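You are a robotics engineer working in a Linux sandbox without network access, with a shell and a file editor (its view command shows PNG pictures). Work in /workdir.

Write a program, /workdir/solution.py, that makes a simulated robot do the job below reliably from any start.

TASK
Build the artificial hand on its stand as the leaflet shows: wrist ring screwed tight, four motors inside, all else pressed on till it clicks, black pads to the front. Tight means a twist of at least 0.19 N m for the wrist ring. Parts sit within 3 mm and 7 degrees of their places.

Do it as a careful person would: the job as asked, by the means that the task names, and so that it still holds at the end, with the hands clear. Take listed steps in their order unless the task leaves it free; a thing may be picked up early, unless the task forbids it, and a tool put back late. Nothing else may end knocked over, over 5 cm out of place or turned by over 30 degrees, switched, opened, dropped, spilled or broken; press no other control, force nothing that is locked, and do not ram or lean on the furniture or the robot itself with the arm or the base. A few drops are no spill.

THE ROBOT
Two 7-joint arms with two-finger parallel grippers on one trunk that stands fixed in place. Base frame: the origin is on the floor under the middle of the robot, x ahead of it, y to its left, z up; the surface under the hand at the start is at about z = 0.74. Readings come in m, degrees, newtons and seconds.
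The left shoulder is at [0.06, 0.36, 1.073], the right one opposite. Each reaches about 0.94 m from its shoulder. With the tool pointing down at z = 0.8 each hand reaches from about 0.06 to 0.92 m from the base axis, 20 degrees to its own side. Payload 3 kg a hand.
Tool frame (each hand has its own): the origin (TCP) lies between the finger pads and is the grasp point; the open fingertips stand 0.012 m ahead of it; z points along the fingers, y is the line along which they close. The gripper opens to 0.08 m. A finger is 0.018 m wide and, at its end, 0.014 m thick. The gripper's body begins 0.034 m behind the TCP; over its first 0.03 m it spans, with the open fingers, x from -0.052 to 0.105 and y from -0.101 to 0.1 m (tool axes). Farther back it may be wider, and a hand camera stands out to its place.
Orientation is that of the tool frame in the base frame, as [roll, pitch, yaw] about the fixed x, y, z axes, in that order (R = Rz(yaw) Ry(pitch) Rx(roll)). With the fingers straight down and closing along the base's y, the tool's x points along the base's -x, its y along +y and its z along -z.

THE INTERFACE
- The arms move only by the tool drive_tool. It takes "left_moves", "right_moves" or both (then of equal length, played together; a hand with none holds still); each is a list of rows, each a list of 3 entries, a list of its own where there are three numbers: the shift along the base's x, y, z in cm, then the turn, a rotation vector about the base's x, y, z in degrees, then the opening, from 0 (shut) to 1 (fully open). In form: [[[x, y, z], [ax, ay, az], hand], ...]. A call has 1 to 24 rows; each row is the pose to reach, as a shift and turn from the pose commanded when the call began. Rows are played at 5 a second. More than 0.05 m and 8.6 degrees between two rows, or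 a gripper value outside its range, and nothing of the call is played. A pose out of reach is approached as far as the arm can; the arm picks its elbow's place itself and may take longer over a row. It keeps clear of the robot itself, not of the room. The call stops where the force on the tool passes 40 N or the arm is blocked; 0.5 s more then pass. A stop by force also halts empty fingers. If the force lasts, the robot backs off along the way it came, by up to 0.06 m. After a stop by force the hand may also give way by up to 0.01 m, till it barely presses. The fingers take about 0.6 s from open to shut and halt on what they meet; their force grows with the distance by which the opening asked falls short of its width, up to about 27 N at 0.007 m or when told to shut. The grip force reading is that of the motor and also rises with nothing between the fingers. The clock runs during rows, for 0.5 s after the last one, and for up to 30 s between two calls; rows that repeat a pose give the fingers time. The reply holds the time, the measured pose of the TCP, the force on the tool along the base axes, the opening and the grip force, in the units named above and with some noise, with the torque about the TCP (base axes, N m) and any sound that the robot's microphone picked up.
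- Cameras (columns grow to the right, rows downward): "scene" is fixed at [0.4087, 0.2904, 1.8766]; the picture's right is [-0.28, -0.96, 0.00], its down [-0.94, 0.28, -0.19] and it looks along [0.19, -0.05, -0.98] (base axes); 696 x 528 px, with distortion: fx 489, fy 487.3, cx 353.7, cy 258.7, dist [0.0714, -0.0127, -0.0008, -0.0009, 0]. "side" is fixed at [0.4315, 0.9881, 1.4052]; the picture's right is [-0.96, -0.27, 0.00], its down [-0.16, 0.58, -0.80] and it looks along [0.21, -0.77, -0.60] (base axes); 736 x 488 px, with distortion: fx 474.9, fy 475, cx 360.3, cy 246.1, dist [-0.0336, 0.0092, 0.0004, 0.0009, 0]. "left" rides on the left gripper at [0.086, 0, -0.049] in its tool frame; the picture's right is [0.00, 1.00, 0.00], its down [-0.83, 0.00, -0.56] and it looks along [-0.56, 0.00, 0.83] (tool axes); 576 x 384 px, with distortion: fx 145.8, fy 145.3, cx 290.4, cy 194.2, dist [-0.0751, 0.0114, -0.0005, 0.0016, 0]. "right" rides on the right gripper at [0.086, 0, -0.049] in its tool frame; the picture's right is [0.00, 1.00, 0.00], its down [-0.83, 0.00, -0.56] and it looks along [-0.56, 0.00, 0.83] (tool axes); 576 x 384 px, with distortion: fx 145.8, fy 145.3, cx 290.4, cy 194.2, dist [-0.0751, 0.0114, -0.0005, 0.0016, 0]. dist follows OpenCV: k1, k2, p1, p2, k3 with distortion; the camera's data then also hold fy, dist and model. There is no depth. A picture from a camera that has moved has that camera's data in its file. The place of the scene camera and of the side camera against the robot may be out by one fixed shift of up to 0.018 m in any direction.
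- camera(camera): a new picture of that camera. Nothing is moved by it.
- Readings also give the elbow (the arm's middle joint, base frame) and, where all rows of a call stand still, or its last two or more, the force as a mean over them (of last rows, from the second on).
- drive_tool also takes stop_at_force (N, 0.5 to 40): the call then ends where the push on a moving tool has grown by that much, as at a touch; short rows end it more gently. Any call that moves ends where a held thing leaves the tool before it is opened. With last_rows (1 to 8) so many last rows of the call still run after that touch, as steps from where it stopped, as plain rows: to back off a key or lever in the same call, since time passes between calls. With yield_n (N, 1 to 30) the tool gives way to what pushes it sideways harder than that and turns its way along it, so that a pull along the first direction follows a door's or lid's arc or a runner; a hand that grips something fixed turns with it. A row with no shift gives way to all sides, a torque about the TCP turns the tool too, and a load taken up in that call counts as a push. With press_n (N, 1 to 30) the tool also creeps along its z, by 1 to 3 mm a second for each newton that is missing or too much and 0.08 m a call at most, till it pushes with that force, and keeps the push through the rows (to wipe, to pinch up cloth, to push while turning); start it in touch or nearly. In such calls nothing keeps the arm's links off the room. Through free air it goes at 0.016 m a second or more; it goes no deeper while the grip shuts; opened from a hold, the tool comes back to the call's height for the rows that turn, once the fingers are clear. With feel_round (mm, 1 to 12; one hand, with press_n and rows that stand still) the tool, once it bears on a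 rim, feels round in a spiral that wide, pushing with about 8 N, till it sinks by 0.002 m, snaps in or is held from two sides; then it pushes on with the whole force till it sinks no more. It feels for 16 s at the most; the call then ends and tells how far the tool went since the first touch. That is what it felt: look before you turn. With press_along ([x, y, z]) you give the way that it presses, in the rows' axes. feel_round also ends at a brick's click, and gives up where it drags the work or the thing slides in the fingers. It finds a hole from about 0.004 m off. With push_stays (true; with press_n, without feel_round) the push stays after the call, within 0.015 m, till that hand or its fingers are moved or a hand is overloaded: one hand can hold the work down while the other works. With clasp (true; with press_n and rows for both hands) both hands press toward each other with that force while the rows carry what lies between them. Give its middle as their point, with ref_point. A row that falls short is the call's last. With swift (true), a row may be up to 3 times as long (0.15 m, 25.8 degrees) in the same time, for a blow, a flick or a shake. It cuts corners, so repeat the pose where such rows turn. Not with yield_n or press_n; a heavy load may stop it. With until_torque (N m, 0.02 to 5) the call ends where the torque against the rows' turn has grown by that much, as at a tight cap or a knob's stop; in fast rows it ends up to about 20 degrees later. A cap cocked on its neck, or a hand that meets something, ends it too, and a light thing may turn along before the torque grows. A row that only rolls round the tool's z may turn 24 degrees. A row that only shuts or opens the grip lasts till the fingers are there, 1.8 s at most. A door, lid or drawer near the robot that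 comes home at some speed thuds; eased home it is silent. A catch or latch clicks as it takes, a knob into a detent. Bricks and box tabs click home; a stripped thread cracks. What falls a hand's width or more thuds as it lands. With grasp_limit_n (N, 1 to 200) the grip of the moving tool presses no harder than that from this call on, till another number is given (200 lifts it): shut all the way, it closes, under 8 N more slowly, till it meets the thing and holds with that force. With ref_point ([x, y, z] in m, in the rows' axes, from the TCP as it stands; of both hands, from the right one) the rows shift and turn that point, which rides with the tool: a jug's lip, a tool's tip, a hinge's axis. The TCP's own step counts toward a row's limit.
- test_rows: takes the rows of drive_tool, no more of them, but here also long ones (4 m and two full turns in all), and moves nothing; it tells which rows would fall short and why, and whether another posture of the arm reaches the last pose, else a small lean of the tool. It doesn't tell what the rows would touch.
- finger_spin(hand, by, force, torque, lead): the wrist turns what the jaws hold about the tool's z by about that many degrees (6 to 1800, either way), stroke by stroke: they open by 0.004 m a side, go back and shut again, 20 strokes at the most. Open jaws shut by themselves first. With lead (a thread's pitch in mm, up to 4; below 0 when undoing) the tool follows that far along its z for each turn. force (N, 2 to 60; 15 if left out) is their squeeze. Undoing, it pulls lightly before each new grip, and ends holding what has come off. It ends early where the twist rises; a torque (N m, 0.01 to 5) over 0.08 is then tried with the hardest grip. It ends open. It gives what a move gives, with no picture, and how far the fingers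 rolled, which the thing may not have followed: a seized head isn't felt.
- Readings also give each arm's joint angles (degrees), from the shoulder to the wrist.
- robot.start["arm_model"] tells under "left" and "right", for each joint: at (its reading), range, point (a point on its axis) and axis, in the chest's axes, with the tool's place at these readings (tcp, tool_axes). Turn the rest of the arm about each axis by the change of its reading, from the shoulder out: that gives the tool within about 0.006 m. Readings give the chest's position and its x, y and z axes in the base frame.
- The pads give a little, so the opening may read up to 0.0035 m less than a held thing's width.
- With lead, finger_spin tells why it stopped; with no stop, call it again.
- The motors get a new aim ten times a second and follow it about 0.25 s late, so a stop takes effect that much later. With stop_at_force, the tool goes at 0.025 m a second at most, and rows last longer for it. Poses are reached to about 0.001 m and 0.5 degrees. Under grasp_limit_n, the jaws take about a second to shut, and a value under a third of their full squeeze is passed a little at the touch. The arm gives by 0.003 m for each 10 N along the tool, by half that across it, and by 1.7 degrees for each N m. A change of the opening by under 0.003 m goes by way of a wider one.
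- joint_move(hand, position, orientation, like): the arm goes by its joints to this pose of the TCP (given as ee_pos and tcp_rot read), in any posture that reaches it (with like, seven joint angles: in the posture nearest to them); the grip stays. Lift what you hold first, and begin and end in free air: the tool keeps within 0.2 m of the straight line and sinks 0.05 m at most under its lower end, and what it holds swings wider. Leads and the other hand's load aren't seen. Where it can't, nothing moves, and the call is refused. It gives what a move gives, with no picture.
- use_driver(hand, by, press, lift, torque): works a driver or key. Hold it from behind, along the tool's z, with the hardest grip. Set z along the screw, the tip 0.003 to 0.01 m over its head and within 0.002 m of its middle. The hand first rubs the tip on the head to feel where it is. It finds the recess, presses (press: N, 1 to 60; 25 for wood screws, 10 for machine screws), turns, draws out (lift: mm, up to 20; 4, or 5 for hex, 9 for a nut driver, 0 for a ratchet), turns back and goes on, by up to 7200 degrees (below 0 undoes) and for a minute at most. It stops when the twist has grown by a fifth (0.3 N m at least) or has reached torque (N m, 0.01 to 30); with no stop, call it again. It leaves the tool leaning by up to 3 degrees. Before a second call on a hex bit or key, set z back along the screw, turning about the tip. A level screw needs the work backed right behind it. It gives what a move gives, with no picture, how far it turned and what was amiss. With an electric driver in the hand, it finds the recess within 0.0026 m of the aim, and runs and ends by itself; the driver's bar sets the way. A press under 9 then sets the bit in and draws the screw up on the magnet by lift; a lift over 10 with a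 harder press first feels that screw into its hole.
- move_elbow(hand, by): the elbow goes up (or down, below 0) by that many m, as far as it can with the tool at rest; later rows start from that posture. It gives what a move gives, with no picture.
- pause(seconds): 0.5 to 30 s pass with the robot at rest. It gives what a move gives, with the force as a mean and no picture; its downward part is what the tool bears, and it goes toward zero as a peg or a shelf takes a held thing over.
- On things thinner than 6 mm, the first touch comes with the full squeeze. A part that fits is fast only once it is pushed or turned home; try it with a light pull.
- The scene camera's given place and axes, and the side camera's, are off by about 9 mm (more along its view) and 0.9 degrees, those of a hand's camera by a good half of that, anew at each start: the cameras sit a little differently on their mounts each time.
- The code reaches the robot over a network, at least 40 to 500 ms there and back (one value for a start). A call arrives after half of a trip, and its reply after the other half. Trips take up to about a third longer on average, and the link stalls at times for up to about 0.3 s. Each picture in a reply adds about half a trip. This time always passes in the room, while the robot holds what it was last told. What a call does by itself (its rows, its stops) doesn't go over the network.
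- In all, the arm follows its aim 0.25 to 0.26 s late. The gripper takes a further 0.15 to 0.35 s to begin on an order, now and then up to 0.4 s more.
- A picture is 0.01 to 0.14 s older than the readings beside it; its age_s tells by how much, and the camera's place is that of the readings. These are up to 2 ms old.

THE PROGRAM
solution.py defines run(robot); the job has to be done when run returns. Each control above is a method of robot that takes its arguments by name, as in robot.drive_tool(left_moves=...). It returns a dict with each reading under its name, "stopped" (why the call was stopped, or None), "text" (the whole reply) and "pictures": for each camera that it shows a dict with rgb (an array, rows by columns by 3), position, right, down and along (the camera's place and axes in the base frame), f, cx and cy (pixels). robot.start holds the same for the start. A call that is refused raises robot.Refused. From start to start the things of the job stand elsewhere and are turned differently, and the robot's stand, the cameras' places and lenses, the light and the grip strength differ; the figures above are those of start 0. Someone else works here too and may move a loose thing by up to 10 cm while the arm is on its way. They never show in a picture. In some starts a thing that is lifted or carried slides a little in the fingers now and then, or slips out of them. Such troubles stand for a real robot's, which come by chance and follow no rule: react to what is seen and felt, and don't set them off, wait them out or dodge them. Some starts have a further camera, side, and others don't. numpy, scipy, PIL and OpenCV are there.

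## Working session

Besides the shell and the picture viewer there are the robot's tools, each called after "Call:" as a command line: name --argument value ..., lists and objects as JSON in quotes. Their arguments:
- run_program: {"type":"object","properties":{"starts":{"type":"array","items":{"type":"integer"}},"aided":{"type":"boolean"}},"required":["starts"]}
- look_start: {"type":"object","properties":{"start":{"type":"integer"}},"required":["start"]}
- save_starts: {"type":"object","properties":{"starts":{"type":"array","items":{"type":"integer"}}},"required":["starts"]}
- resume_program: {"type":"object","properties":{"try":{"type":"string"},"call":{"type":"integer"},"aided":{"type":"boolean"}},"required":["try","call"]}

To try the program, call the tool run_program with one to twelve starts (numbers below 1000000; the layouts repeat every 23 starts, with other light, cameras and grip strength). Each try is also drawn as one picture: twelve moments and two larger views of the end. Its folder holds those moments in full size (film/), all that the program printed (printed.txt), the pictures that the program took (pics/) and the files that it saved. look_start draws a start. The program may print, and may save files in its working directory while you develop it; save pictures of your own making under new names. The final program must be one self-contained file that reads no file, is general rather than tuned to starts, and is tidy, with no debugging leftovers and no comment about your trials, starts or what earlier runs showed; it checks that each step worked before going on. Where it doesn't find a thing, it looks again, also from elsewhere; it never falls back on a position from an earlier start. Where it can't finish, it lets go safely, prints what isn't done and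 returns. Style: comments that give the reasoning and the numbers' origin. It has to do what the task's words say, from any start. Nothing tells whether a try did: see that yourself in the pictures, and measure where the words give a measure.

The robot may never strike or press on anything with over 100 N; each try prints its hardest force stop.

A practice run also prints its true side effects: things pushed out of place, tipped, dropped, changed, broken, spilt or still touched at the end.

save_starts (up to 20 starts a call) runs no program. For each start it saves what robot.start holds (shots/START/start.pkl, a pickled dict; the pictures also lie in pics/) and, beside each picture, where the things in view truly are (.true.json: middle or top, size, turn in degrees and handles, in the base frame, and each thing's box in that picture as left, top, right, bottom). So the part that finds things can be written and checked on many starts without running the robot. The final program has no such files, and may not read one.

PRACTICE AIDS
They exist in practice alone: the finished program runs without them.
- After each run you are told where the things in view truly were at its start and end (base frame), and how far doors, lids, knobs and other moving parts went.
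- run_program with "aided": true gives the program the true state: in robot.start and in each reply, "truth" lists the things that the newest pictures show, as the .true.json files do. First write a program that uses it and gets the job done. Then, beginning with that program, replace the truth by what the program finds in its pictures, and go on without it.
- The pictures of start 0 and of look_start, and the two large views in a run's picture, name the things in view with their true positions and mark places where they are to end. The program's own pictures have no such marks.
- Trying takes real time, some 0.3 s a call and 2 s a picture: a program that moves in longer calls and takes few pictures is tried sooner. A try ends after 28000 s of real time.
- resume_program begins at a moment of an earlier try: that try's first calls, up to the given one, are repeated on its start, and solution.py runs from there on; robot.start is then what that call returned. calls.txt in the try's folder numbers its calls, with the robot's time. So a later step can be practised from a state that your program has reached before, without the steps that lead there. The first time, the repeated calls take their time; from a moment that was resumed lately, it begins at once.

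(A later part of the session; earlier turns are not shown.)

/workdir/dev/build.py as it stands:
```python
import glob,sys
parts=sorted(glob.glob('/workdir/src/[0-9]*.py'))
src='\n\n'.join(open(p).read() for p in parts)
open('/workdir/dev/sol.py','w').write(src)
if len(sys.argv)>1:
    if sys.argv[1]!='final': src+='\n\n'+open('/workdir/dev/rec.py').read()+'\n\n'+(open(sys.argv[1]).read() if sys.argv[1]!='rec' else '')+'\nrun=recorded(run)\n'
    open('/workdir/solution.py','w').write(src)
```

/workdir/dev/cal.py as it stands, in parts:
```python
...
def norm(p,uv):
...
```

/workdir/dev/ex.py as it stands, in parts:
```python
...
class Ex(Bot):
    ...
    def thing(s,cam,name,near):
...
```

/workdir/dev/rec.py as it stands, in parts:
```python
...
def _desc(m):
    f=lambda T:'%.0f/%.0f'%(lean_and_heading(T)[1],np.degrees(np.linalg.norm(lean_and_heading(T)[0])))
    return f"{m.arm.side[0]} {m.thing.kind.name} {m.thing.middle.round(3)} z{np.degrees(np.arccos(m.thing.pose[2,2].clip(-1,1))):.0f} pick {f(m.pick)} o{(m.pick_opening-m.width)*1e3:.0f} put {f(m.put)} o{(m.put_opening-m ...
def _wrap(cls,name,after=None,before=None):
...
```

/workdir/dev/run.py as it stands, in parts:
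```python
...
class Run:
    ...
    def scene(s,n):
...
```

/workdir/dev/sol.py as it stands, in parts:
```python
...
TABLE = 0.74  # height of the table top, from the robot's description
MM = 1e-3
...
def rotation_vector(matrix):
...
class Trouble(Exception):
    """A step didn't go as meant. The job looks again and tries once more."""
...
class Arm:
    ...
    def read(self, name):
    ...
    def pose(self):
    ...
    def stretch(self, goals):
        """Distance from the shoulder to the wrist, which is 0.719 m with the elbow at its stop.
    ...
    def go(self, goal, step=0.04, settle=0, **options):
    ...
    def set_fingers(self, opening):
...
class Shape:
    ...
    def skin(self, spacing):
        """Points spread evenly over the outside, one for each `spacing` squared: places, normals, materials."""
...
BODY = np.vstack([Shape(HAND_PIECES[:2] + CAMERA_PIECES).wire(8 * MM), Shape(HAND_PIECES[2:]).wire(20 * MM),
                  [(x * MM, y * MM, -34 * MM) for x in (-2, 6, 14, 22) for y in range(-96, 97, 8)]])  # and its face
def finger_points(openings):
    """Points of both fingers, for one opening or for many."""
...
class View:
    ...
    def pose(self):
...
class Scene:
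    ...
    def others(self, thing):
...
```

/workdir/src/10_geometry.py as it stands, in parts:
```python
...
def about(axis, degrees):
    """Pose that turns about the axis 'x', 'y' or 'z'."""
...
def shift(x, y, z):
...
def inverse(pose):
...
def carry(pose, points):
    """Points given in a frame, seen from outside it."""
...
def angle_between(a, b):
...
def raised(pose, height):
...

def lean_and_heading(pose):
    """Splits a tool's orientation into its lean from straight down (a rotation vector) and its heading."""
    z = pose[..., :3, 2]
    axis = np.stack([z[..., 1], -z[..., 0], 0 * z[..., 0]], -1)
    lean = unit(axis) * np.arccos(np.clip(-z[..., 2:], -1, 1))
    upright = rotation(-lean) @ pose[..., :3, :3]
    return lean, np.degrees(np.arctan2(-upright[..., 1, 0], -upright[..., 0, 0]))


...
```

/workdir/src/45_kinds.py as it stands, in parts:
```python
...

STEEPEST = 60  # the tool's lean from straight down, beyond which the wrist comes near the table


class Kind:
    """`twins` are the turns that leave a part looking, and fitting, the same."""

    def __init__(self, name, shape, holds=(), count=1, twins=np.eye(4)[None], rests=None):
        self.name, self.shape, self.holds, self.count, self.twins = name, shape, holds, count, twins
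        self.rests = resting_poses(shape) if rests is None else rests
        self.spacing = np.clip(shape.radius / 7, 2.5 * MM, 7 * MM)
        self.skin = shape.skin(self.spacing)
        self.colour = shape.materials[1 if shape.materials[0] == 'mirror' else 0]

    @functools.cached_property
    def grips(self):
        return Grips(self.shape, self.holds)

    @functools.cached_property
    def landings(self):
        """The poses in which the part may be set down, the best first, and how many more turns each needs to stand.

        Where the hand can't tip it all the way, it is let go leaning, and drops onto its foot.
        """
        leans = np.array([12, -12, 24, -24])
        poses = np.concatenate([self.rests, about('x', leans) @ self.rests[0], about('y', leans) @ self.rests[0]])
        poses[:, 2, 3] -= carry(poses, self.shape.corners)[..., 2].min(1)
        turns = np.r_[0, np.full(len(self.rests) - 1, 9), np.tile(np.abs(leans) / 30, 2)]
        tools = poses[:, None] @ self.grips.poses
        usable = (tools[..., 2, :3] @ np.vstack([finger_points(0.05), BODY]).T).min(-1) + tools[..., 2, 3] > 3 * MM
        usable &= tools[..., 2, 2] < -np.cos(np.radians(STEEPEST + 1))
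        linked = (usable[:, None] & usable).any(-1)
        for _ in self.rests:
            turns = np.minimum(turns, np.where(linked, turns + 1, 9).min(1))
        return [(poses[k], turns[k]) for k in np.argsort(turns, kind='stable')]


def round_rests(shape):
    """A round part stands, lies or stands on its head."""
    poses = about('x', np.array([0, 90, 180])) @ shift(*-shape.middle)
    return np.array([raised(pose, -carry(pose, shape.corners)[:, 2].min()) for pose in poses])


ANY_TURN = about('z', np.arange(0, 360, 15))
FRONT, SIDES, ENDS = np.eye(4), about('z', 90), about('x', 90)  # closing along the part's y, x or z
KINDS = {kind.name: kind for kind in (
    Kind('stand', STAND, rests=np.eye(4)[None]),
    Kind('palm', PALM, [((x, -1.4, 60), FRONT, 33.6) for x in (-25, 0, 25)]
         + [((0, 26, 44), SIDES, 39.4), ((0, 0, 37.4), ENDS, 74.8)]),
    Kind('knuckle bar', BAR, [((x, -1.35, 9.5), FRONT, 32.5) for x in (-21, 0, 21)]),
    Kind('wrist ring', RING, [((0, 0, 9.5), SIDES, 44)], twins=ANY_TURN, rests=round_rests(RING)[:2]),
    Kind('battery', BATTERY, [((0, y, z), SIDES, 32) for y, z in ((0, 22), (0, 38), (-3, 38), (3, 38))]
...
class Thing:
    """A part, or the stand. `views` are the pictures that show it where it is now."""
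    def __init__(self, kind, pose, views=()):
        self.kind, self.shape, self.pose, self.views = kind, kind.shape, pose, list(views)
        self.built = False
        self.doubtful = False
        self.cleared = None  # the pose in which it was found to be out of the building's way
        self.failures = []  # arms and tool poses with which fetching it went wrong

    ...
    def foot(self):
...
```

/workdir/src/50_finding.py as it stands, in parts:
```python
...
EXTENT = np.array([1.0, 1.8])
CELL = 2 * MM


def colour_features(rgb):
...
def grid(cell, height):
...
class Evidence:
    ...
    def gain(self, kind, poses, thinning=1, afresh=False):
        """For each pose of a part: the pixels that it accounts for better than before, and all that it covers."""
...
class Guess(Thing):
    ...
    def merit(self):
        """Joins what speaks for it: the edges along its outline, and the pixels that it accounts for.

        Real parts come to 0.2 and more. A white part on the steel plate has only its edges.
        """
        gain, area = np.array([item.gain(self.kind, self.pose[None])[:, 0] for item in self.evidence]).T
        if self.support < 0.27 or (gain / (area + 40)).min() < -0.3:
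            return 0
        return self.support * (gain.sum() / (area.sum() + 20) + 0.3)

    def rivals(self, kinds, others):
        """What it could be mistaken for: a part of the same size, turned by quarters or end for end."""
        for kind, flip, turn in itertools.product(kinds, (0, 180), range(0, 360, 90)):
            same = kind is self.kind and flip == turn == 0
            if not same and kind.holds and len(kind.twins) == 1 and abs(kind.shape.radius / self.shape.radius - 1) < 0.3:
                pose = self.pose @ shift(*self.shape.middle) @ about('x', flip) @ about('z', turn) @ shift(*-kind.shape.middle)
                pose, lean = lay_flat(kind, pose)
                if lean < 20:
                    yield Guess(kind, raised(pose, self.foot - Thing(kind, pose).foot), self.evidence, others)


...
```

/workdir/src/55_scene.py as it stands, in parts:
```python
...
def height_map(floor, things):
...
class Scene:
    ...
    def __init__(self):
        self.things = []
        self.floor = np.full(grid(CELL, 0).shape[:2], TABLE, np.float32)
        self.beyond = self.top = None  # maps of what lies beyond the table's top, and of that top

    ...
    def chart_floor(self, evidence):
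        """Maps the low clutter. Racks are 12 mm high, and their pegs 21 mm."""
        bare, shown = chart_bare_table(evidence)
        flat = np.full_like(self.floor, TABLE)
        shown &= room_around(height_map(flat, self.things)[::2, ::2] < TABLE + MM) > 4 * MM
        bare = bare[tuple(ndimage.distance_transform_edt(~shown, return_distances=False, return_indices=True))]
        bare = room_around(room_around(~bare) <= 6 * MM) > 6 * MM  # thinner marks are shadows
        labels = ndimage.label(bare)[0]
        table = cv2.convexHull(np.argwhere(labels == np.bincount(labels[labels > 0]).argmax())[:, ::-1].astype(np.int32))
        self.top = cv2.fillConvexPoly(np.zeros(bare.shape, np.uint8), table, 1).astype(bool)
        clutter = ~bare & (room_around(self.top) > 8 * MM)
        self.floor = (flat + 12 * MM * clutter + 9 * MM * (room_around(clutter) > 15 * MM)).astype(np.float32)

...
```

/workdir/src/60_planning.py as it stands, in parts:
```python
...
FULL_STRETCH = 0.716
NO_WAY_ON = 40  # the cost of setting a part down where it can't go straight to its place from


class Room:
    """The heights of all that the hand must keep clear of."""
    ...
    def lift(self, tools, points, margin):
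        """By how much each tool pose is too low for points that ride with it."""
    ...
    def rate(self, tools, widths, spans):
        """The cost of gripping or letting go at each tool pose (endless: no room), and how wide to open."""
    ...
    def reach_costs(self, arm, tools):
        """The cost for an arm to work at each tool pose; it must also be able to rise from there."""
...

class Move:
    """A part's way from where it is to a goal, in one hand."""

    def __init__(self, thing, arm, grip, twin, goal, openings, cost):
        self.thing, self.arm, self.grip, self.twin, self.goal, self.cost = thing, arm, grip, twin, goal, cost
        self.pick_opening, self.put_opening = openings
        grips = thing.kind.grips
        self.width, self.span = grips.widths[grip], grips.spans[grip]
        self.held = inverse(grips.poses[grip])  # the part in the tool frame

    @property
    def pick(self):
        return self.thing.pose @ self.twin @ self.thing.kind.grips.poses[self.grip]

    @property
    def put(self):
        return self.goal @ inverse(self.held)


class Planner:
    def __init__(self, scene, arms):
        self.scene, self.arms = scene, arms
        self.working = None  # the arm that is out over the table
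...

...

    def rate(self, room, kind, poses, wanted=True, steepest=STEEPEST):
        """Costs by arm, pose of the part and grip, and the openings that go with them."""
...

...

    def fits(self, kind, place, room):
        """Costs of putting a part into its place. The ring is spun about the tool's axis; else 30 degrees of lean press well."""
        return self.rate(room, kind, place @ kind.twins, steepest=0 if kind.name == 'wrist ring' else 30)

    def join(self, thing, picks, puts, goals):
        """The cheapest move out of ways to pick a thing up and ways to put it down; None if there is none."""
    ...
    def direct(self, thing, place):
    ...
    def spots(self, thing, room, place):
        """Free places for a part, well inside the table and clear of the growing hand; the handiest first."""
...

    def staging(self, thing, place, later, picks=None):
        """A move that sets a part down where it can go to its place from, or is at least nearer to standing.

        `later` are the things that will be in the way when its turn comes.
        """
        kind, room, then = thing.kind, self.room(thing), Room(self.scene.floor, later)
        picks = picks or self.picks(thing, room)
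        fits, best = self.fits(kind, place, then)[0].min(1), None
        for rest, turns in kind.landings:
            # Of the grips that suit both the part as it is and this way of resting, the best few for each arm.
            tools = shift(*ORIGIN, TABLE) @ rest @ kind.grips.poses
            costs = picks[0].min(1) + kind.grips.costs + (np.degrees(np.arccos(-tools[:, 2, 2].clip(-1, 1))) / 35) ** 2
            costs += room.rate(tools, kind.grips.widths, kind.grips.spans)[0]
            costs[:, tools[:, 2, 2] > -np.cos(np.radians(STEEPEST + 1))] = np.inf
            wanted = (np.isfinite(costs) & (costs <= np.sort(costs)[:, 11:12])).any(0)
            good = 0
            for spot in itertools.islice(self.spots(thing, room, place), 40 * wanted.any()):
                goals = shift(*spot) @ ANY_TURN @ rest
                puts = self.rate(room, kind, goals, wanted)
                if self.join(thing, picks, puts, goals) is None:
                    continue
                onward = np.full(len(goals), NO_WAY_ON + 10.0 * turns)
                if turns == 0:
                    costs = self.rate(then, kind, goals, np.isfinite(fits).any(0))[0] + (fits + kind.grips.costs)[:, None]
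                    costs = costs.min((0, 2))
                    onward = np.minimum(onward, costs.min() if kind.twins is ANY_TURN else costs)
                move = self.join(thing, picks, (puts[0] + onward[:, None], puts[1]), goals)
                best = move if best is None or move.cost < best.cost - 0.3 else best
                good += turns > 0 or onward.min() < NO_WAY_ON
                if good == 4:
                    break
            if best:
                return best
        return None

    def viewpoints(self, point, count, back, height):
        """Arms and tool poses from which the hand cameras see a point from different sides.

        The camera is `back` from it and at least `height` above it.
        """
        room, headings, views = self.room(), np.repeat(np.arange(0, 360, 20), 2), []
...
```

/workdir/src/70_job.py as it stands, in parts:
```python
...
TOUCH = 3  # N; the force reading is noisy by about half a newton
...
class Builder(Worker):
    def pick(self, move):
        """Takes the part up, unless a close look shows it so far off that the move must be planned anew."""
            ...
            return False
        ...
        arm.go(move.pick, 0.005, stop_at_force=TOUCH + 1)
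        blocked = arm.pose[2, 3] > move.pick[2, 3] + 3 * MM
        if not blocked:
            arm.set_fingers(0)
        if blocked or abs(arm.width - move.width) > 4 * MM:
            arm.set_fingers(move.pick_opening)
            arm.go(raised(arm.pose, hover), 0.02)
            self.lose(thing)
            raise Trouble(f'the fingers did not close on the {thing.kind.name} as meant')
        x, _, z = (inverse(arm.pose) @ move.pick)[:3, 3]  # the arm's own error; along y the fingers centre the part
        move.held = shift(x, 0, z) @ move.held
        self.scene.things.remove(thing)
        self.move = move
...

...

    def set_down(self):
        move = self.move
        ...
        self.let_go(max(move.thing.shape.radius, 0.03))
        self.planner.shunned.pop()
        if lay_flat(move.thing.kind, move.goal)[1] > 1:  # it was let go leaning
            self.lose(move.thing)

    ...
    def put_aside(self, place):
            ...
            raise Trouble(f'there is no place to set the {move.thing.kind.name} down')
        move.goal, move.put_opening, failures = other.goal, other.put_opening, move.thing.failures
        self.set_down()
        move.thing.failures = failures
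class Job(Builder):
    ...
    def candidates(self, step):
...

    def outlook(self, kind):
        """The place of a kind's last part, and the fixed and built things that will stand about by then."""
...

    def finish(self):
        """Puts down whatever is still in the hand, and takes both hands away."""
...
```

View /workdir/v/a.png

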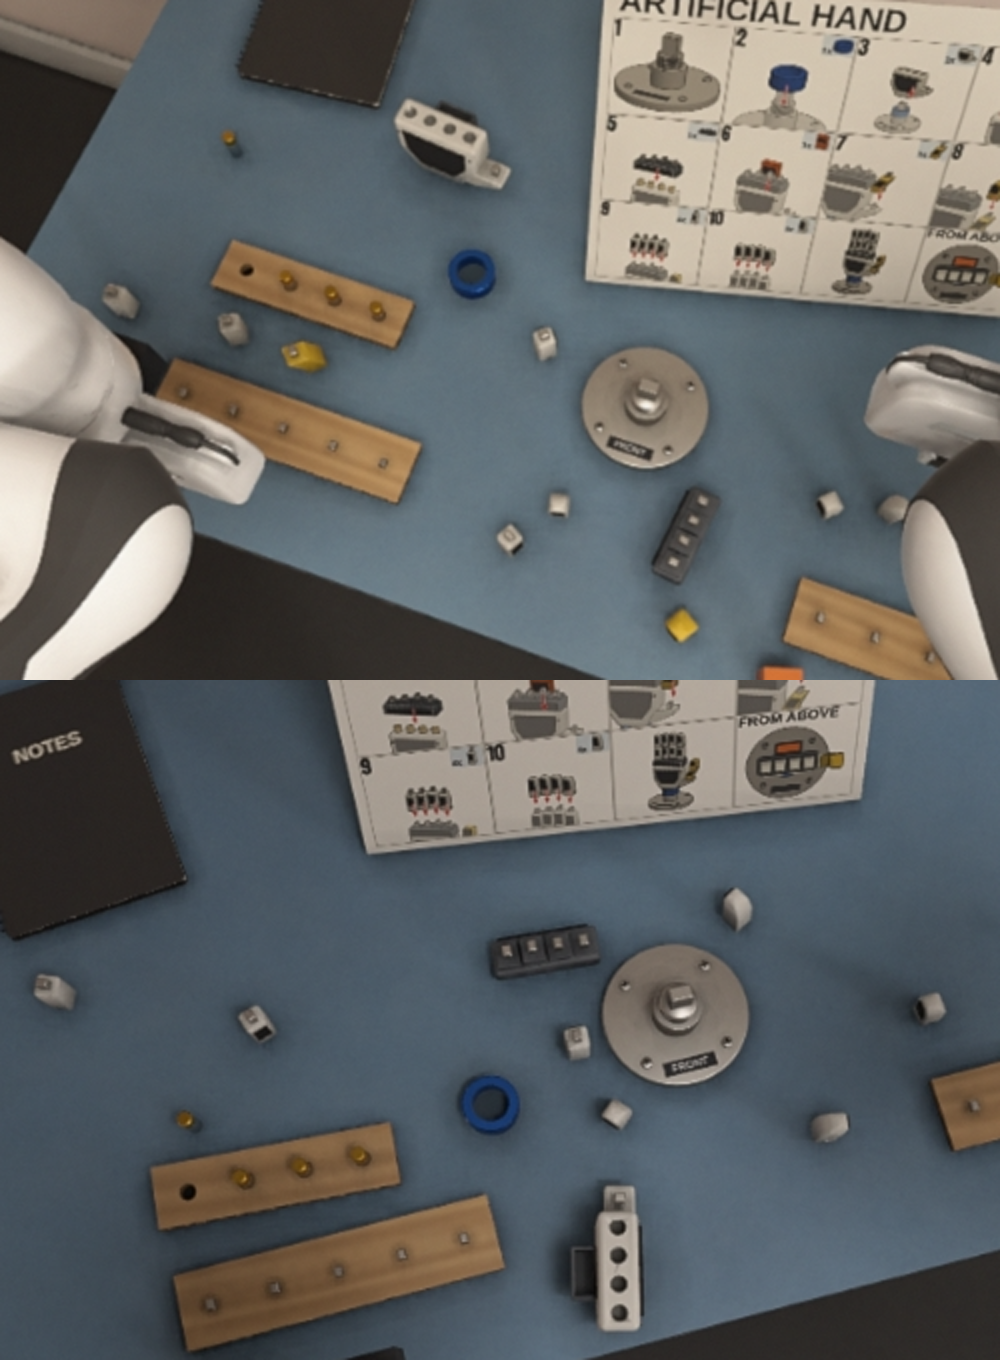

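```bash
cd /workdir; python - <<'E'
p='src/45_kinds.py'; s=open(p).read()
a=s.index("    @functools.cached_property\n    def landings"); b=s.index("def round_rests")
s=s[:a].rstrip()+"\n\n\n"+s[b:]
s=s.replace('''STEEPEST = 60  # the tool's lean from straight down, beyond which the wrist comes near the table


''','')
s=s.replace("""[((x, -1.35, 9.5), FRONT, 32.5) for x in (-21, 0, 21)]),""","""[((x, -1.35, 9.5), FRONT, 32.5) for x in (-21, 0, 21)]
         + [((0, y, 33), SIDES, 69.6) for y in (-3, 3)]),""")
open(p,'w').write(s)

p='src/10_geometry.py'; s=open(p).read()
s=s.replace('''def lean_and_heading(pose):''','''def lean_of(tools):
    """Degrees from straight down."""
    return np.degrees(np.arccos(np.clip(-tools[..., 2, 2], -1, 1)))


def lean_and_heading(pose):''')
open(p,'w').write(s)

p='src/60_planning.py'; s=open(p).read()
s=s.replace('''NO_WAY_ON = 40  # the cost of setting a part down where it can't go straight to its place from
''','''STEEPEST = 61  # the tool's lean, beyond which the wrist comes near the table
NO_WAY_ON = 40  # the cost of setting a part down where its next move can't start from
# Where no square grip is to be had, the hand comes askew, and the closing fingers turn and tip the part into line.
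SKEWS = [about('z', turn) @ about('x', tip) for turn, tip in sorted(
    itertools.product((0, -20, 20), range(-36, 37, 12)), key=lambda skew: np.hypot(skew[0] / 2, skew[1]))][1:]
''')
s=s.replace('''class Move:
''','''@functools.cache
def landings(kind):
    """The poses in which a part may be set down, the best first.

    With each come the turns that it needs from there to stand, and the cost of each grip on the bare
    table. Where the hand can't tip it all the way, it is let go leaning, and drops onto its foot.
    """
    leans, grips, bare = np.array([12, -12, 24, -24]), kind.grips, Room(FLAT, [])
    poses = np.concatenate([kind.rests, about('x', leans) @ kind.rests[0], about('y', leans) @ kind.rests[0]])
    poses[:, 2, 3] -= carry(poses, kind.shape.corners)[..., 2].min(1)
    turns = np.r_[0, np.full(len(kind.rests) - 1, 9), np.tile(np.abs(leans) / 30, 2)]
    tools = raised(poses, TABLE)[:, None] @ grips.poses
    costs = np.where(lean_of(tools) < STEEPEST, (lean_of(tools) / 35) ** 2, np.inf)
    for row, poses_of_tool in zip(costs, tools):
        near = np.isfinite(row)
        row[near] += bare.rate(poses_of_tool[near], grips.widths[near], grips.spans[near])[0]
    linked = np.isfinite(costs[:, None] + costs).any(-1)
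    for _ in kind.rests:
        turns = np.minimum(turns, np.where(linked, turns + 1, 9).min(1))
    return [(poses[k], turns[k], costs[k]) for k in np.argsort(turns, kind='stable')]


class Move:
''')
s=s.replace('''        self.held = inverse(grips.poses[grip])  # the part in the tool frame
''','''        self.held = inverse(grips.poses[grip])  # the part in the tool frame
        self.skew = None
''')
s=s.replace('''        return self.thing.pose @ self.twin @ self.thing.kind.grips.poses[self.grip]
''','''        square = self.thing.pose @ self.twin @ self.thing.kind.grips.poses[self.grip]
        return square if self.skew is None else square @ self.skew
''')
a=s.index("    def rate(self, room, kind, poses"); b=s.index("    def fits(self")
s=s[:a]+'''    def rate(self, room, kind, poses, wanted=True, steepest=STEEPEST, skew=np.eye(4)):
        """Costs by arm, pose of the part and grip, and the openings that go with them."""
        tools = poses[:, None] @ kind.grips.poses @ skew
        spans = kind.grips.spans + 0.02 * np.hypot(skew[0, 1], skew[2, 1])  # what is between the fingers is 20 mm deep
        lean = lean_of(tools)
        near = np.any([arm.stretch(tools) < FULL_STRETCH for arm in self.arms], 0)
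        tried = np.nonzero((lean < steepest) & near & wanted)
        space, openings = np.full(lean.shape, np.inf), np.zeros(lean.shape)
        space[tried], openings[tried] = room.rate(tools[tried], kind.grips.widths[tried[1]], spans[tried[1]])
        free, costs = np.isfinite(space), np.full((len(self.arms),) + lean.shape, np.inf)
        for cost, arm in zip(costs, self.arms):
            cost[free] = space[free] + (lean[free] / 35) ** 2 + room.reach_costs(arm, tools[free])
        return costs, openings

    def picks(self, thing, room, wanted=True, skew=np.eye(4)):
        """Costs of picking a thing up. What is like a failed attempt comes last."""
        poses = thing.pose @ thing.kind.twins
        costs, openings = self.rate(room, thing.kind, poses, wanted, skew=skew)
        for arm, tool in thing.failures:
            costs[self.arms.index(arm)] += 4 * (angle_between(poses[:, None] @ thing.kind.grips.poses @ skew, tool) < 25)
        return costs, openings

    def skewed_picks(self, thing, room, skew):
        """The same for a hand that comes askew. It must pass the part itself, and the part needs room to swing."""
        costs, openings = self.picks(thing, room, skew=skew)
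        twin, grip = np.nonzero(np.isfinite(costs).any(0))
        grips, itself = thing.kind.grips.poses[grip], Room(FLAT, [thing])
        tools = thing.pose @ thing.kind.twins[twin] @ grips @ skew
        clash = np.maximum(itself.lift(tools, finger_points(openings[twin, grip]), 2), itself.lift(tools, BODY, 4)) > 0
        clash |= room.lift(tools @ inverse(grips), thing.shape.corners, 2) > 3 * MM
        costs[:, twin[clash], grip[clash]] = np.inf
        return costs, openings

'''+s[b:]
s=s.replace("steepest=0 if kind.name == 'wrist ring' else 30)","steepest=1 if kind.name == 'wrist ring' else 31)")
a=s.index("    def staging(self"); b=s.index("    def viewpoints(")
s=s[:a]+'''    def staging(self, thing, place, later, picks=None):
        """A move that sets a part down where it can go to its place from, or can at least be stood up.

        `later` are the things that will be in the way when its turn comes.
        """
        kind, room, then = thing.kind, self.room(thing), Room(self.scene.floor, later)
        picks = picks or self.picks(thing, room)
        fits, best = self.fits(kind, place, then)[0].min(1), None
        for rest, turns, rest_costs in landings(kind):
            # Of the grips that suit both the part as it is and this way of resting, the best few for each arm.
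            costs = picks[0].min(1) + kind.grips.costs + rest_costs
            wanted = (np.isfinite(costs) & (costs <= np.sort(costs)[:, 11:12])).any(0)
            if turns < 1:
                settled, ways_on = kind.rests[0], fits
            else:
                settled, ways_on = rest, np.min([[costs + 5 * fewer] for _, fewer, costs in landings(kind) if fewer < turns], 0)
            good = 0
            for spot in itertools.islice(self.spots(thing, room, place), 40 * wanted.any()):
                turned = shift(*spot) @ ANY_TURN
                puts = self.rate(room, kind, turned @ rest, wanted)
                if np.isinf(picks[0].min(1) + puts[0].min(1)).all():
                    continue
                onward = self.rate(then, kind, turned @ settled, np.isfinite(ways_on).any(0))[0]
                onward = np.minimum((onward + (ways_on + kind.grips.costs)[:, None]).min((0, 2)), NO_WAY_ON)
                if kind.twins is ANY_TURN and turns < 1:
                    onward[:] = onward.min()
                move = self.join(thing, picks, (puts[0] + onward[:, None] + 5 * turns, puts[1]), turned @ rest)
                best = move if best is None or move.cost < best.cost - 0.3 else best
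                good += move.cost < NO_WAY_ON
                if good == 4:
                    break
            if best and (good or turns < 1):
                break
        return best

    def skewed_staging(self, thing, place, later):
        """The same with the hand askew, by as little as leaves it a fair margin."""
        room, moves = self.room(thing), []
        for skew in SKEWS:
            picks = self.skewed_picks(thing, room, skew)
            moves.append(((picks[0].min(1) + thing.kind.grips.costs).min() + angle_between(skew, np.eye(4)) / 8, picks, skew))
        for cost, picks, skew in sorted(moves, key=lambda move: move[0]):
            move = self.staging(thing, place, later, picks) if np.isfinite(cost) else None
            if move:
                move.skew = skew
                return move
        return None

'''+s[b:]
open(p,'w').write(s)

p='src/50_finding.py'; s=open(p).read()
s=s.replace('''CELL = 2 * MM
''','''CELL = 2 * MM
FLAT = np.full(np.rint(EXTENT / CELL).astype(int), TABLE, np.float32)  # heights of a bare table
''')
s=s.replace("len(kind.twins) == 1 and abs","kind.twins is not ANY_TURN and abs")
s=s.replace("""        return self.support * (gain.sum() / (area.sum() + 20) + 0.3)
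""","""        return self.support * (gain.sum() / (area.sum() + 20) + 0.3) * (1 if self.upright else 0.93)
""")
open(p,'w').write(s)
p='src/55_scene.py'; s=open(p).read()
s=s.replace("self.floor = np.full(grid(CELL, 0).shape[:2], TABLE, np.float32)","self.floor = FLAT")
s=s.replace("""        flat = np.full_like(self.floor, TABLE)
""","").replace("height_map(flat,","height_map(FLAT,").replace("(flat + 12","(FLAT + 12")
open(p,'w').write(s)
E
python dev/build.py; cd dev; python - <<'E'
from data import *
for n,k in KINDS.items():
    if k.holds:
        t0=time.time(); L=landings(k); print(n,len(k.grips.costs),round(time.time()-t0,1),[(np.round(-p[2,:3],1).tolist(),round(float(t),1),int(np.isfinite(c).sum())) for p,t,c in L if t==0 or t>=1])
E
```

```text
palm 656 0.9 [([-0.0, -0.0, -1.0], 0.0, 296), ([-0.0, -1.0, -0.0], 1.0, 147), ([-0.0, 0.8, -0.5], 1.0, 17), ([-0.9, -0.0, -0.5], 1.0, 137), ([0.8, -0.0, 0.5], 1.4, 78), ([-0.0, 1.0, -0.0], 2.0, 127), ([-0.0, -0.0, 1.0], 2.0, 39), ([-0.0, 0.7, 0.8], 3.0, 3)]
knuckle bar 1035 0.7 [([-0.0, -0.0, -1.0], 0.0, 245), ([-0.0, 1.0, -0.0], 1.0, 25), ([-0.0, -0.8, 0.5], 9.0, 0), ([-0.0, 0.9, 0.4], 9.0, 0)]
wrist ring 456 0.2 [([-0.0, -0.0, -1.0], 0.0, 72), ([-0.0, -1.0, -0.0], 1.0, 122)]
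battery 2090 1.0 [([-0.0, -0.0, -1.0], 0.0, 760), ([-0.0, 1.0, -0.0], 1.0, 106), ([-0.0, -1.0, -0.0], 1.0, 106), ([1.0, -0.0, -0.0], 1.0, 95), ([-1.0, -0.0, -0.0], 1.0, 95), ([-0.0, -0.0, 1.0], 2.0, 310)]
thumb link 1114 0.7 [([-0.0, -0.0, -1.0], 0.0, 358), ([0.9, -0.0, -0.3], 1.0, 129), ([-0.0, 1.0, -0.0], 1.4, 31), ([-0.0, -1.0, -0.0], 1.4, 38), ([-0.9, -0.0, 0.5], 1.8, 106)]
thumb tip 912 0.4 [([-0.0, -0.0, -1.0], 0.0, 278), ([1.0, -0.0, -0.0], 1.0, 56), ([-1.0, -0.0, -0.0], 1.0, 56), ([-0.0, -1.0, -0.1], 1.0, 73), ([-0.0, 1.0, 0.1], 1.0, 51)]
motor 856 0.3 [([-0.0, -0.0, -1.0], 0.0, 200), ([-0.0, -1.0, -0.0], 1.4, 41), ([-0.0, -0.0, 1.0], 2.4, 146)]
finger link 912 0.4 [([-0.0, -0.0, -1.0], 0.0, 308), ([1.0, -0.0, -0.0], 1.0, 48), ([-1.0, -0.0, -0.0], 1.0, 48), ([-0.0, 1.0, -0.0], 1.0, 48), ([-0.0, -1.0, -0.0], 1.0, 58)]
fingertip 912 0.4 [([-0.0, -0.0, -1.0], 0.0, 296), ([1.0, -0.0, -0.0], 1.0, 46), ([-1.0, -0.0, -0.0], 1.0, 46), ([-0.0, -1.0, -0.2], 1.0, 58), ([-0.0, 1.0, 0.1], 1.0, 51)]
```

```bash
cd /workdir; python - <<'E'
p='src/70_job.py'; s=open(p).read()
a=s.index("    def outlook(self"); b=s.index("    def finish(self")
s=s[:a]+'''    def outlook(self, thing):
        """A part's place, and the things that will stand about when its turn comes; of like parts, the last one's."""
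        if thing.kind is self.steps[self.done].kind:
            return self.origin @ self.steps[self.done].place, self.scene.others(thing)
        last = max(k for k, step in enumerate(self.steps) if step.kind is thing.kind)
        coming = [Thing(step.kind, self.origin @ step.place) for step in self.steps[self.done:last]]
        return self.origin @ self.steps[last].place, coming + [other for other in self.scene.things if other not in self.scene.loose]

    def in_the_way(self, thing):
        """Whether a part must be moved now: the spinning fingers would hit it, or the built hand will shut it in."""
        if self.done == 0:
            points = carry(inverse(self.origin) @ thing.pose, thing.kind.skin[0])
            if ((np.linalg.norm(points[:, :2], axis=1) < 0.062) & (points[:, 2] > -0.03)).any():
                return True
        if not thing.cleared:
            picks = self.planner.picks(thing, Room(self.scene.floor, self.outlook(thing)[1]))[0]
            thing.cleared = (picks.min(1) + thing.kind.grips.costs).min() < 5
        return not thing.cleared

    def next_move(self, step, place):
        """The move to make next, and whether it ends in the step's place."""
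        for thing in sorted(self.scene.loose, key=lambda thing: -thing.top):
            if thing.kind is not step.kind and self.in_the_way(thing):
                move = self.staging(thing) or self.unblocking([thing]) or self.skewed_staging(thing)
                if move:
                    return move, False
                thing.cleared = True
        things = self.candidates(step)
        if not things:
            raise Trouble('none is to be found')
        move = cheapest(self.planner.direct(thing, place) for thing in things)
        if move:
            return move, True
        move = (cheapest(map(self.staging, things), NO_WAY_ON) or self.unblocking(things, place)
                or cheapest(map(self.skewed_staging, things), NO_WAY_ON))
        if move is None:
            raise Trouble('no way to grip it was found')
        return move, False

    def staging(self, thing):
        return self.planner.staging(thing, *self.outlook(thing))

    def skewed_staging(self, thing):
        return self.planner.skewed_staging(thing, *self.outlook(thing))

    def unblocking(self, things, place=None):
        """A move of a neighbour that keeps the hand from some like parts, or from their place."""
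        def freedom(*gone):
            """Of the two, fetching and fitting, how many are possible once some neighbours are gone."""
            fetched = any(np.isfinite(self.planner.picks(thing, self.planner.room(thing, *gone))[0].min()) for thing in things)
            fitted = place is None or np.isfinite(self.planner.fits(things[0].kind, place, self.planner.room(*things, *gone))[0].min())
            return int(fetched) + int(fitted)

        def gap(other):
            return min(np.linalg.norm((other.middle - point)[:2]) for point in points)

        points = [thing.middle for thing in things] + ([] if place is None else [place[:3, 3]])
        near = [other for other in self.scene.loose if other not in things and gap(other) < 0.16]
        if freedom(*near) > freedom():
            for other in sorted(near, key=lambda other: (-freedom(other), gap(other))):
                move = self.staging(other) or self.skewed_staging(other)
                if move:
                    return move
        return None

'''+s[b:]
s=s.replace("""        self.planner.shunned.pop()
""","""        self.planner.shunned.pop()
        move.thing.cleared = move.cost < NO_WAY_ON
""")
s=s.replace("""        move.goal, move.put_opening, failures = other.goal, other.put_opening, move.thing.failures
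""","""        move.goal, move.put_opening, move.cost, failures = other.goal, other.put_opening, other.cost, move.thing.failures
""")
s=s.replace("""        if not blocked:
            arm.set_fingers(0)
        if blocked or abs(arm.width - move.width) > 4 * MM:
""","""        if not blocked:
            arm.set_fingers(0)
            if move.skew is not None:  # the part swings into line once its foot is off the table
                arm.go(raised(arm.pose, 8 * MM), 0.004)
        if blocked or abs(arm.width - move.width) > 4 * MM:
            arm.go(move.pick, 0.004, stop_at_force=TOUCH)
""")
s=s.replace("""        x, _, z = (inverse(arm.pose) @ move.pick)[:3, 3]  # the arm's own error; along y the fingers centre the part
        move.held = shift(x, 0, z) @ move.held
""","""        move.held = shift(x, 0, z) @ move.held
""")
s=s.replace("""        blocked = arm.pose[2, 3] > move.pick[2, 3] + 3 * MM
""","""        blocked = arm.pose[2, 3] > move.pick[2, 3] + 3 * MM
        x, _, z = (inverse(arm.pose) @ move.pick)[:3, 3]  # the arm's own error; along y the fingers centre the part
""")
s=s.replace("""            arm.go(move.pick, 0.004, stop_at_force=TOUCH)
            arm.set_fingers(move.pick_opening)""","""            arm.set_fingers(move.pick_opening)""")
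open(p,'w').write(s)
p='src/45_kinds.py'; s=open(p).read()
s=s.replace("self.cleared = None  # the pose in which it was found to be out of the building's way","self.cleared = False  # it is known to be out of the building's way")
open(p,'w').write(s)
p='src/60_planning.py'; s=open(p).read()
s=s.replace('''class Planner:
''','''def cheapest(moves, limit=np.inf):
    return min((move for move in moves if move and move.cost < limit), key=lambda move: move.cost, default=None)


class Planner:
''')
open(p,'w').write(s)
for p in('dev/kin.py','dev/rec.py'):
    s=open(p).read()
    s=s.replace('''c{m.cost:.1f}''','''c{m.cost:.1f}{'' if m.skew is None else ' SKEW'+str(np.degrees(rotation_vector(m.skew[:3,:3])).round())}''')
    s=s.replace("    def set_down","    def set_down")
    open(p,'w').write(s)
E
python dev/build.py; cd dev; export OMP_NUM_THREADS=1; (python kin.py 1 9 13 0 1 2 3 4 5 6 7 8 10 > k1.log 2>&1 &); python kin.py 1 15 18 11 12 14 16 17 19 20 21 22 > k2.log 2>&1; sleep 30; cat k1.log k2.log
```

```text
9 done 18 stagings 2 worst 3.4 robot s 460 calls 219 cpu 19 top 1.02
    l finger link [0.69 0.53] z90 pick -6/30 o12 put -165/60 o12 tcp[10. -1. 33.] w20 c8.8 -> [0.75 0.33] z0
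    r fingertip [0.75 0.01] z0 pick 74/5 o12 put 135/5 o12 tcp[ 0. -1. 27.] w18 c4.1 -> [0.63 0.17] z0
13 done 18 stagings 5 worst 3.5 robot s 527 calls 254 cpu 24 top 1.02
    r fingertip [0.83 0.04] z0 pick 34/32 o25 put 135/30 o12 tcp[ 0.  4. 34.] w18 c7.2 SKEW[-12.   0.   0.] -> [0.63 0.11] z0
    r battery [ 0.69 -0.26] z0 pick 81/0 o12 put 15/0 o12 tcp[-0.  0. 35.] w13 c2.7 -> [ 0.71 -0.01] z0
    l finger link [0.75 0.19] z0 pick -92/20 o12 put -135/20 o12 tcp[ 0. -1. 27.] w20 c5.0 -> [0.75 0.25] z0
    l finger link [0.9  0.59] z0 pick -22/40 o12 put -105/40 o12 tcp[ 6. -1. 34.] w20 c8.0 -> [0.79 0.27] z0
    l fingertip [0.69 0.18] z0 pick -49/10 o12 put -15/10 o12 tcp[-0. -2. 24.] w18 c3.4 -> [0.63 0.15] z0
j.run(); j.finish()
         ~~~~~^^
  File "/workdir/dev/sol.py", line 1944, in run
    self.carry_out(step)
    ~~~~~~~~~~~~~~^^^^^^
  File "/workdir/dev/sol.py", line 1970, in carry_out
    raise Trouble(f'the {step.kind.name} could not be fitted')
sol.Trouble: the wrist ring could not be fitted

0 done 0 stagings 40 worst 0.0 robot s 654 calls 443 cpu 128 top 0.80
    r battery [0.65 0.04] z0 pick 51/0 o12 put 60/0 o12 tcp[-0.  0. 32.] w13 c2.7 -> [0.65 0.03] z0
    r battery [0.65 0.03] z0 pick 60/0 o12 put 60/0 o12 tcp[-0.  0. 32.] w13 c2.2 -> [0.65 0.03] z0
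    r battery [0.65 0.03] z0 pick 60/0 o12 put 60/0 o12 tcp[-0.  0. 32.] w13 c2.2 -> [0.65 0.03] z0
    r battery [0.65 0.03] z0 pick 60/0 o12 put 60/0 o12 tcp[-0.  0. 32.] w13 c2.2 -> [0.65 0.03] z0
    r battery [0.65 0.03] z0 pick 60/0 o12 put 60/0 o12 tcp[-0.  0. 32.] w13 c2.2 -> [0.65 0.03] z0
    r battery [0.65 0.03] z0 pick 60/0 o12 put 60/0 o12 tcp[-0.  0. 32.] w13 c2.2 -> [0.65 0.03] z0
    r battery [0.65 0.03] z0 pick 60/0 o12 put 60/0 o12 tcp[-0.  0. 32.] w13 c2.2 -> [0.65 0.03] z0
    r battery [0.65 0.03] z0 pick 60/0 o12 put 60/0 o12 tcp[-0.  0. 32.] w13 c2.2 -> [0.65 0.03] z0
    r battery [0.65 0.03] z0 pick 60/0 o12 put 60/0 o12 tcp[-0.  0. 32.] w13 c2.2 -> [0.65 0.03] z0
    r battery [0.65 0.03] z0 pick 60/0 o12 put 60/0 o12 tcp[-0.  0. 32.] w13 c2.2 -> [0.65 0.03] z0
    r battery [0.65 0.03] z0 pick 60/0 o12 put 60/0 o12 tcp[-0.  0. 32.] w13 c2.2 -> [0.65 0.03] z0
    r battery [0.65 0.03] z0 pick 60/0 o12 put 60/0 o12 tcp[-0.  0. 32.] w13 c2.2 -> [0.65 0.03] z0
    r battery [0.65 0.03] z0 pick 60/0 o12 put 60/0 o12 tcp[-0.  0. 32.] w13 c2.2 -> [0.65 0.03] z0
    r battery [0.65 0.03] z0 pick 60/0 o12 put 60/0 o12 tcp[-0.  0. 32.] w13 c2.2 -> [0.65 0.03] z0
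    r battery [0.65 0.03] z0 pick 60/0 o12 put 60/0 o12 tcp[-0.  0. 32.] w13 c2.2 -> [0.65 0.03] z0
    r battery [0.65 0.03] z0 pick 60/0 o12 put 60/0 o12 tcp[-0.  0. 32.] w13 c2.2 -> [0.65 0.03] z0
    r battery [0.65 0.03] z0 pick 60/0 o12 put 60/0 o12 tcp[-0.  0. 32.] w13 c2.2 -> [0.65 0.03] z0
    r battery [0.65 0.03] z0 pick 60/0 o12 put 60/0 o12 tcp[-0.  0. 32.] w13 c2.2 -> [0.65 0.03] z0
    r battery [0.65 0.03] z0 pick 60/0 o12 put 60/0 o12 tcp[-0.  0. 32.] w13 c2.2 -> [0.65 0.03] z0
    r battery [0.65 0.03] z0 pick 60/0 o12 put 60/0 o12 tcp[-0.  0. 32.] w13 c2.2 -> [0.65 0.03] z0
    r battery [0.65 0.03] z0 pick 60/0 o12 put 60/0 o12 tcp[-0.  0. 32.] w13 c2.2 -> [0.65 0.03] z0
    r battery [0.65 0.03] z0 pick 60/0 o12 put 60/0 o12 tcp[-0.  0. 32.] w13 c2.2 -> [0.65 0.03] z0
    r battery [0.65 0.03] z0 pick 60/0 o12 put 60/0 o12 tcp[-0.  0. 32.] w13 c2.2 -> [0.65 0.03] z0
    r battery [0.65 0.03] z0 pick 60/0 o12 put 60/0 o12 tcp[-0.  0. 32.] w13 c2.2 -> [0.65 0.03] z0
    r battery [0.65 0.03] z0 pick 60/0 o12 put 60/0 o12 tcp[-0.  0. 32.] w13 c2.2 -> [0.65 0.03] z0
    r battery [0.65 0.03] z0 pick 60/0 o12 put 60/0 o12 tcp[-0.  0. 32.] w13 c2.2 -> [0.65 0.03] z0
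    r battery [0.65 0.03] z0 pick 60/0 o12 put 60/0 o12 tcp[-0.  0. 32.] w13 c2.2 -> [0.65 0.03] z0
    r battery [0.65 0.03] z0 pick 60/0 o12 put 60/0 o12 tcp[-0.  0. 32.] w13 c2.2 -> [0.65 0.03] z0
    r battery [0.65 0.03] z0 pick 60/0 o12 put 60/0 o12 tcp[-0.  0. 32.] w13 c2.2 -> [0.65 0.03] z0
    r battery [0.65 0.03] z0 pick 60/0 o12 put 60/0 o12 tcp[-0.  0. 32.] w13 c2.2 -> [0.65 0.03] z0
    r battery [0.65 0.03] z0 pick 60/0 o12 put 60/0 o12 tcp[-0.  0. 32.] w13 c2.2 -> [0.65 0.03] z0
    r battery [0.65 0.03] z0 pick 60/0 o12 put 60/0 o12 tcp[-0.  0. 32.] w13 c2.2 -> [0.65 0.03] z0
    r battery [0.65 0.03] z0 pick 60/0 o12 put 60/0 o12 tcp[-0.  0. 32.] w13 c2.2 -> [0.65 0.03] z0
    r battery [0.65 0.03] z0 pick 60/0 o12 put 60/0 o12 tcp[-0.  0. 32.] w13 c2.2 -> [0.65 0.03] z0
    r battery [0.65 0.03] z0 pick 60/0 o12 put 60/0 o12 tcp[-0.  0. 32.] w13 c2.2 -> [0.65 0.03] z0
    r battery [0.65 0.03] z0 pick 60/0 o12 put 60/0 o12 tcp[-0.  0. 32.] w13 c2.2 -> [0.65 0.03] z0
    r battery [0.65 0.03] z0 pick 60/0 o12 put 60/0 o12 tcp[-0.  0. 32.] w13 c2.2 -> [0.65 0.03] z0
    r battery [0.65 0.03] z0 pick 60/0 o12 put 60/0 o12 tcp[-0.  0. 32.] w13 c2.2 -> [0.65 0.03] z0
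    r battery [0.65 0.03] z0 pick 60/0 o12 put 60/0 o12 tcp[-0.  0. 32.] w13 c2.2 -> [0.65 0.03] z0
    r battery [0.65 0.03] z0 pick 60/0 o12 put 60/0 o12 tcp[-0.  0. 32.] w13 c2.2 -> [0.65 0.03] z0
1 done 18 stagings 5 worst 4.2 robot s 533 calls 255 cpu 19 top 1.02
    l finger link [0.81 0.09] z0 pick 3/10 o12 put -0/10 o12 tcp[ 0. -1. 27.] w20 c4.3 -> [0.59 0.05] z0
    l battery [0.85 0.03] z0 pick 157/30 o12 put -120/30 o12 tcp[-2. -0. 35.] w13 c4.1 -> [0.73 0.23] z0
    l finger link [0.66 0.33] z90 pick 4/30 o12 put 75/60 o12 tcp[ 0.  8. 32.] w18 c7.4 -> [0.65 0.23] z0
    r fingertip [ 0.79 -0.19] z0 pick 116/0 o12 put 165/0 o12 tcp[ 0. -2. 24.] w18 c3.9 -> [0.67 0.01] z0
    r fingertip [ 0.85 -0.09] z0 pick 41/31 o20 put 13/31 o20 tcp[ 0. -2. 25.] w19 c5.8 -> [0.67 0.01] z0
2 done 18 stagings 2 worst 4.9 robot s 463 calls 220 cpu 17 top 1.02
    r battery [ 0.8  -0.22] z0 pick 137/0 o12 put 15/0 o12 tcp[-0.  0. 35.] w13 c2.5 -> [0.71 0.03] z0
    r fingertip [ 0.71 -0.19] z0 pick 47/0 o12 put 165/0 o12 tcp[ 0. -2. 24.] w18 c4.0 -> [0.67 0.07] z0
3 done 18 stagings 8 worst 3.3 robot s 603 calls 293 cpu 31 top 1.02
15 done 18 stagings 2 worst 5.5 robot s 447 calls 218 cpu 19 top 1.02
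    l palm [0.95 0.37] z0 pick -81/46 o46 put -60/20 o12 tcp[29. -1. 71.] w34 c10.2 SKEW[-36.   6. -19.] -> [0.68 0.24] z0
    r fingertip [ 0.7  -0.23] z0 pick 42/0 o12 put 165/0 o12 tcp[ 0. -2. 24.] w18 c3.9 -> [0.67 0.01] z0
18 done 18 stagings 6 worst 5.6 robot s 557 calls 264 cpu 23 top 1.03
    l palm [0.8  0.19] z0 pick -58/5 o12 put 30/5 o12 tcp[ 1. -1. 69.] w34 c2.8 -> [0.76 0.26] z0
    r battery [ 0.86 -0.31] z0 pick -14/10 o12 put 90/10 o12 tcp[-0.  0. 32.] w13 c2.9 -> [ 0.69 -0.01] z0
    l finger link [0.66 0.13] z0 pick 8/0 o12 put -120/0 o12 tcp[-0. -0. 27.] w18 c2.9 -> [0.63 0.13] z0
    l finger link [0.84 0.39] z90 pick -21/0 o12 put -165/0 o12 tcp[-0. -6. 27.] w18 c11.4 -> [0.85 0.3 ] z90
    l finger link [0.83 0.29] z90 pick 15/30 o12 put -165/60 o12 tcp[ -0. -10.  33.] w18 c7.6 -> [0.83 0.29] z0
    r fingertip [ 0.87 -0.15] z0 pick 20/22 o20 put 13/22 o20 tcp[ 0. -2. 25.] w19 c5.1 -> [0.67 0.01] z0
11 done 18 stagings 2 worst 6.2 robot s 426 calls 211 cpu 12 top 1.02
    l fingertip [0.81 0.07] z0 pick -87/10 o20 put -75/10 o20 tcp[-0. -2. 25.] w19 c4.1 -> [ 0.73 -0.01] z0
    r fingertip [ 0.78 -0.21] z0 pick 125/0 o12 put 60/0 o12 tcp[-0. -2. 24.] w18 c3.9 -> [0.67 0.07] z0
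12 done 18 stagings 2 worst 7.0 robot s 484 calls 229 cpu 15 top 1.02
    l battery [0.77 0.09] z0 pick -86/0 o12 put -135/0 o12 tcp[-0. -0. 34.] w32 c2.6 -> [0.75 0.03] z0
    r fingertip [ 0.82 -0.33] z0 pick 30/0 o12 put 120/0 o12 tcp[ 0. -2. 24.] w18 c3.8 -> [0.73 0.01] z0
14 done 18 stagings 4 worst 3.3 robot s 513 calls 244 cpu 20 top 1.02
    r battery [ 0.85 -0.31] z0 pick -18/5 o12 put 30/5 o12 tcp[ 0. -0. 35.] w13 c3.0 -> [ 0.75 -0.03] z0
    l finger link [0.67 0.13] z0 pick -18/0 o12 put -120/0 o12 tcp[-0. -0. 27.] w18 c3.2 -> [0.63 0.13] z0
    l fingertip [0.67 0.06] z0 pick -20/5 o12 put -15/5 o12 tcp[-0. -2. 24.] w18 c3.3 -> [0.63 0.09] z0
    r fingertip [ 0.8 -0.1] z0 pick -18/5 o12 put 75/5 o12 tcp[-0. -2. 24.] w18 c3.9 -> [0.67 0.01] z0
16 done 18 stagings 5 worst 3.7 robot s 532 calls 255 cpu 23 top 1.02
    l palm [0.68 0.18] z0 pick -96/5 o12 put -150/5 o12 tcp[-1. -1. 69.] w34 c2.8 -> [0.6 0.2] z0
    l fingertip [0.75 0.11] z0 pick -93/5 o12 put -45/5 o12 tcp[ 0. -1. 30.] w18 c3.4 -> [0.65 0.11] z0
    r knuckle bar [ 0.81 -0.  ] z0 pick 38/20 o10 put 120/20 o10 tcp[ 0. -1. 39.] w70 c6.1 -> [0.73 0.03] z0
    l finger link [0.89 0.33] z0 pick 6/20 o12 put -30/20 o12 tcp[ 0.  0. 27.] w18 c3.9 -> [0.83 0.31] z0
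    r fingertip [ 0.69 -0.28] z81 pick 171/31 o12 put 135/50 o12 tcp[ 0.  5. 30.] w18 c7.4 -> [0.67 0.07] z0
17 done 18 stagings 6 worst 3.8 robot s 566 calls 269 cpu 25 top 1.02
    l palm [0.89 0.19] z0 pick -17/10 o41 put -105/10 o41 tcp[ 0. 27. 50.] w39 c6.6 -> [0.6  0.25] z0
    r battery [ 0.84 -0.04] z0 pick 59/30 o12 put 60/30 o12 tcp[ 3. -0. 37.] w13 c5.9 -> [0.69 0.21] z0
    l finger link [0.72 0.66] z90 pick -61/30 o12 put 105/60 o12 tcp[ 0.  8. 32.] w18 c7.5 -> [0.81 0.33] z0
    r fingertip [ 0.61 -0.24] z0 pick 111/0 o12 put 60/0 o12 tcp[-0. -2. 27.] w18 c3.8 -> [0.71 0.05] z0
    r fingertip [ 0.75 -0.31] z0 pick 55/5 o12 put 165/5 o12 tcp[-0. -2. 24.] w18 c3.9 -> [0.73 0.05] z0
    r fingertip [ 0.72 -0.37] z0 pick -48/5 o12 put 75/5 o12 tcp[-0. -2. 24.] w18 c4.0 -> [0.73 0.05] z0
19 done 18 stagings 4 worst 5.2 robot s 499 calls 240 cpu 18 top 1.03
    r knuckle bar [0.76 0.04] z0 pick 78/20 o10 put 105/20 o10 tcp[ 0. -1. 39.] w70 c6.2 -> [0.71 0.03] z0
    l thumb tip [0.64 0.08] z0 pick 10/0 o12 put -120/0 o12 tcp[-0. -0. 19.] w20 c1.4 -> [0.63 0.03] z0
    l finger link [0.88 0.53] z0 pick -15/20 o12 put -30/20 o12 tcp[-0. -2. 33.] w18 c4.2 -> [0.83 0.31] z0
    r fingertip [ 0.79 -0.13] z0 pick -46/0 o12 put 60/0 o12 tcp[-0. -2. 24.] w18 c4.0 -> [0.67 0.07] z0
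20 done 18 stagings 4 worst 5.7 robot s 489 calls 237 cpu 14 top 1.03
    l fingertip [0.77 0.13] z0 pick -67/9 o20 put -150/9 o20 tcp[ 0. -4. 34.] w19 c5.6 -> [0.65 0.27] z0
    l finger link [0.87 0.16] z0 pick -180/20 o12 put -165/20 o12 tcp[-1. -1. 30.] w20 c4.6 -> [0.85 0.37] z0
    l finger link [0.86 0.26] z0 pick -134/20 o12 put -120/20 o12 tcp[-0. -1. 30.] w18 c4.0 -> [0.85 0.31] z0
    l fingertip [0.8  0.02] z0 pick -142/40 o12 put 165/40 o12 tcp[ 0.  2. 29.] w18 c7.1 -> [0.67 0.07] z0
21 done 18 stagings 4 worst 3.3 robot s 511 calls 243 cpu 21 top 1.02
    l thumb link [0.74 0.26] z0 pick -69/28 o35 put 151/28 o35 tcp[12.  1. 35.] w18 c4.9 -> [0.63 0.17] z0
    r fingertip [ 0.8 -0.1] z0 pick 26/13 o20 put 106/13 o20 tcp[-0. -2. 25.] w19 c4.3 -> [0.73 0.01] z0
    r fingertip [ 0.81 -0.03] z0 pick 93/13 o20 put 61/13 o20 tcp[-0. -2. 25.] w19 c4.5 -> [0.77 0.01] z0
    l fingertip [ 0.55 -0.23] z94 pick 7/34 o12 put 180/60 o12 tcp[ -0. -14.  32.] w18 c10.3 -> [0.63 0.17] z0
22 done 18 stagings 4 worst 3.5 robot s 513 calls 246 cpu 20 top 1.02
    l battery [0.67 0.16] z0 pick -29/0 o12 put -30/0 o12 tcp[-0.  0. 35.] w13 c1.9 -> [0.65 0.09] z0
    r fingertip [ 0.72 -0.22] z0 pick 128/0 o12 put 180/0 o12 tcp[ 0. -2. 24.] w18 c3.9 -> [0.69 0.03] z0
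    r fingertip [ 0.89 -0.21] z0 pick 38/31 o20 put 28/31 o20 tcp[ 0. -2. 25.] w19 c6.2 -> [0.67 0.07] z0
    r fingertip [ 0.71 -0.12] z81 pick 104/31 o12 put 135/50 o12 tcp[ 0.  5. 30.] w18 c7.3 -> [0.67 0.07] z0
```

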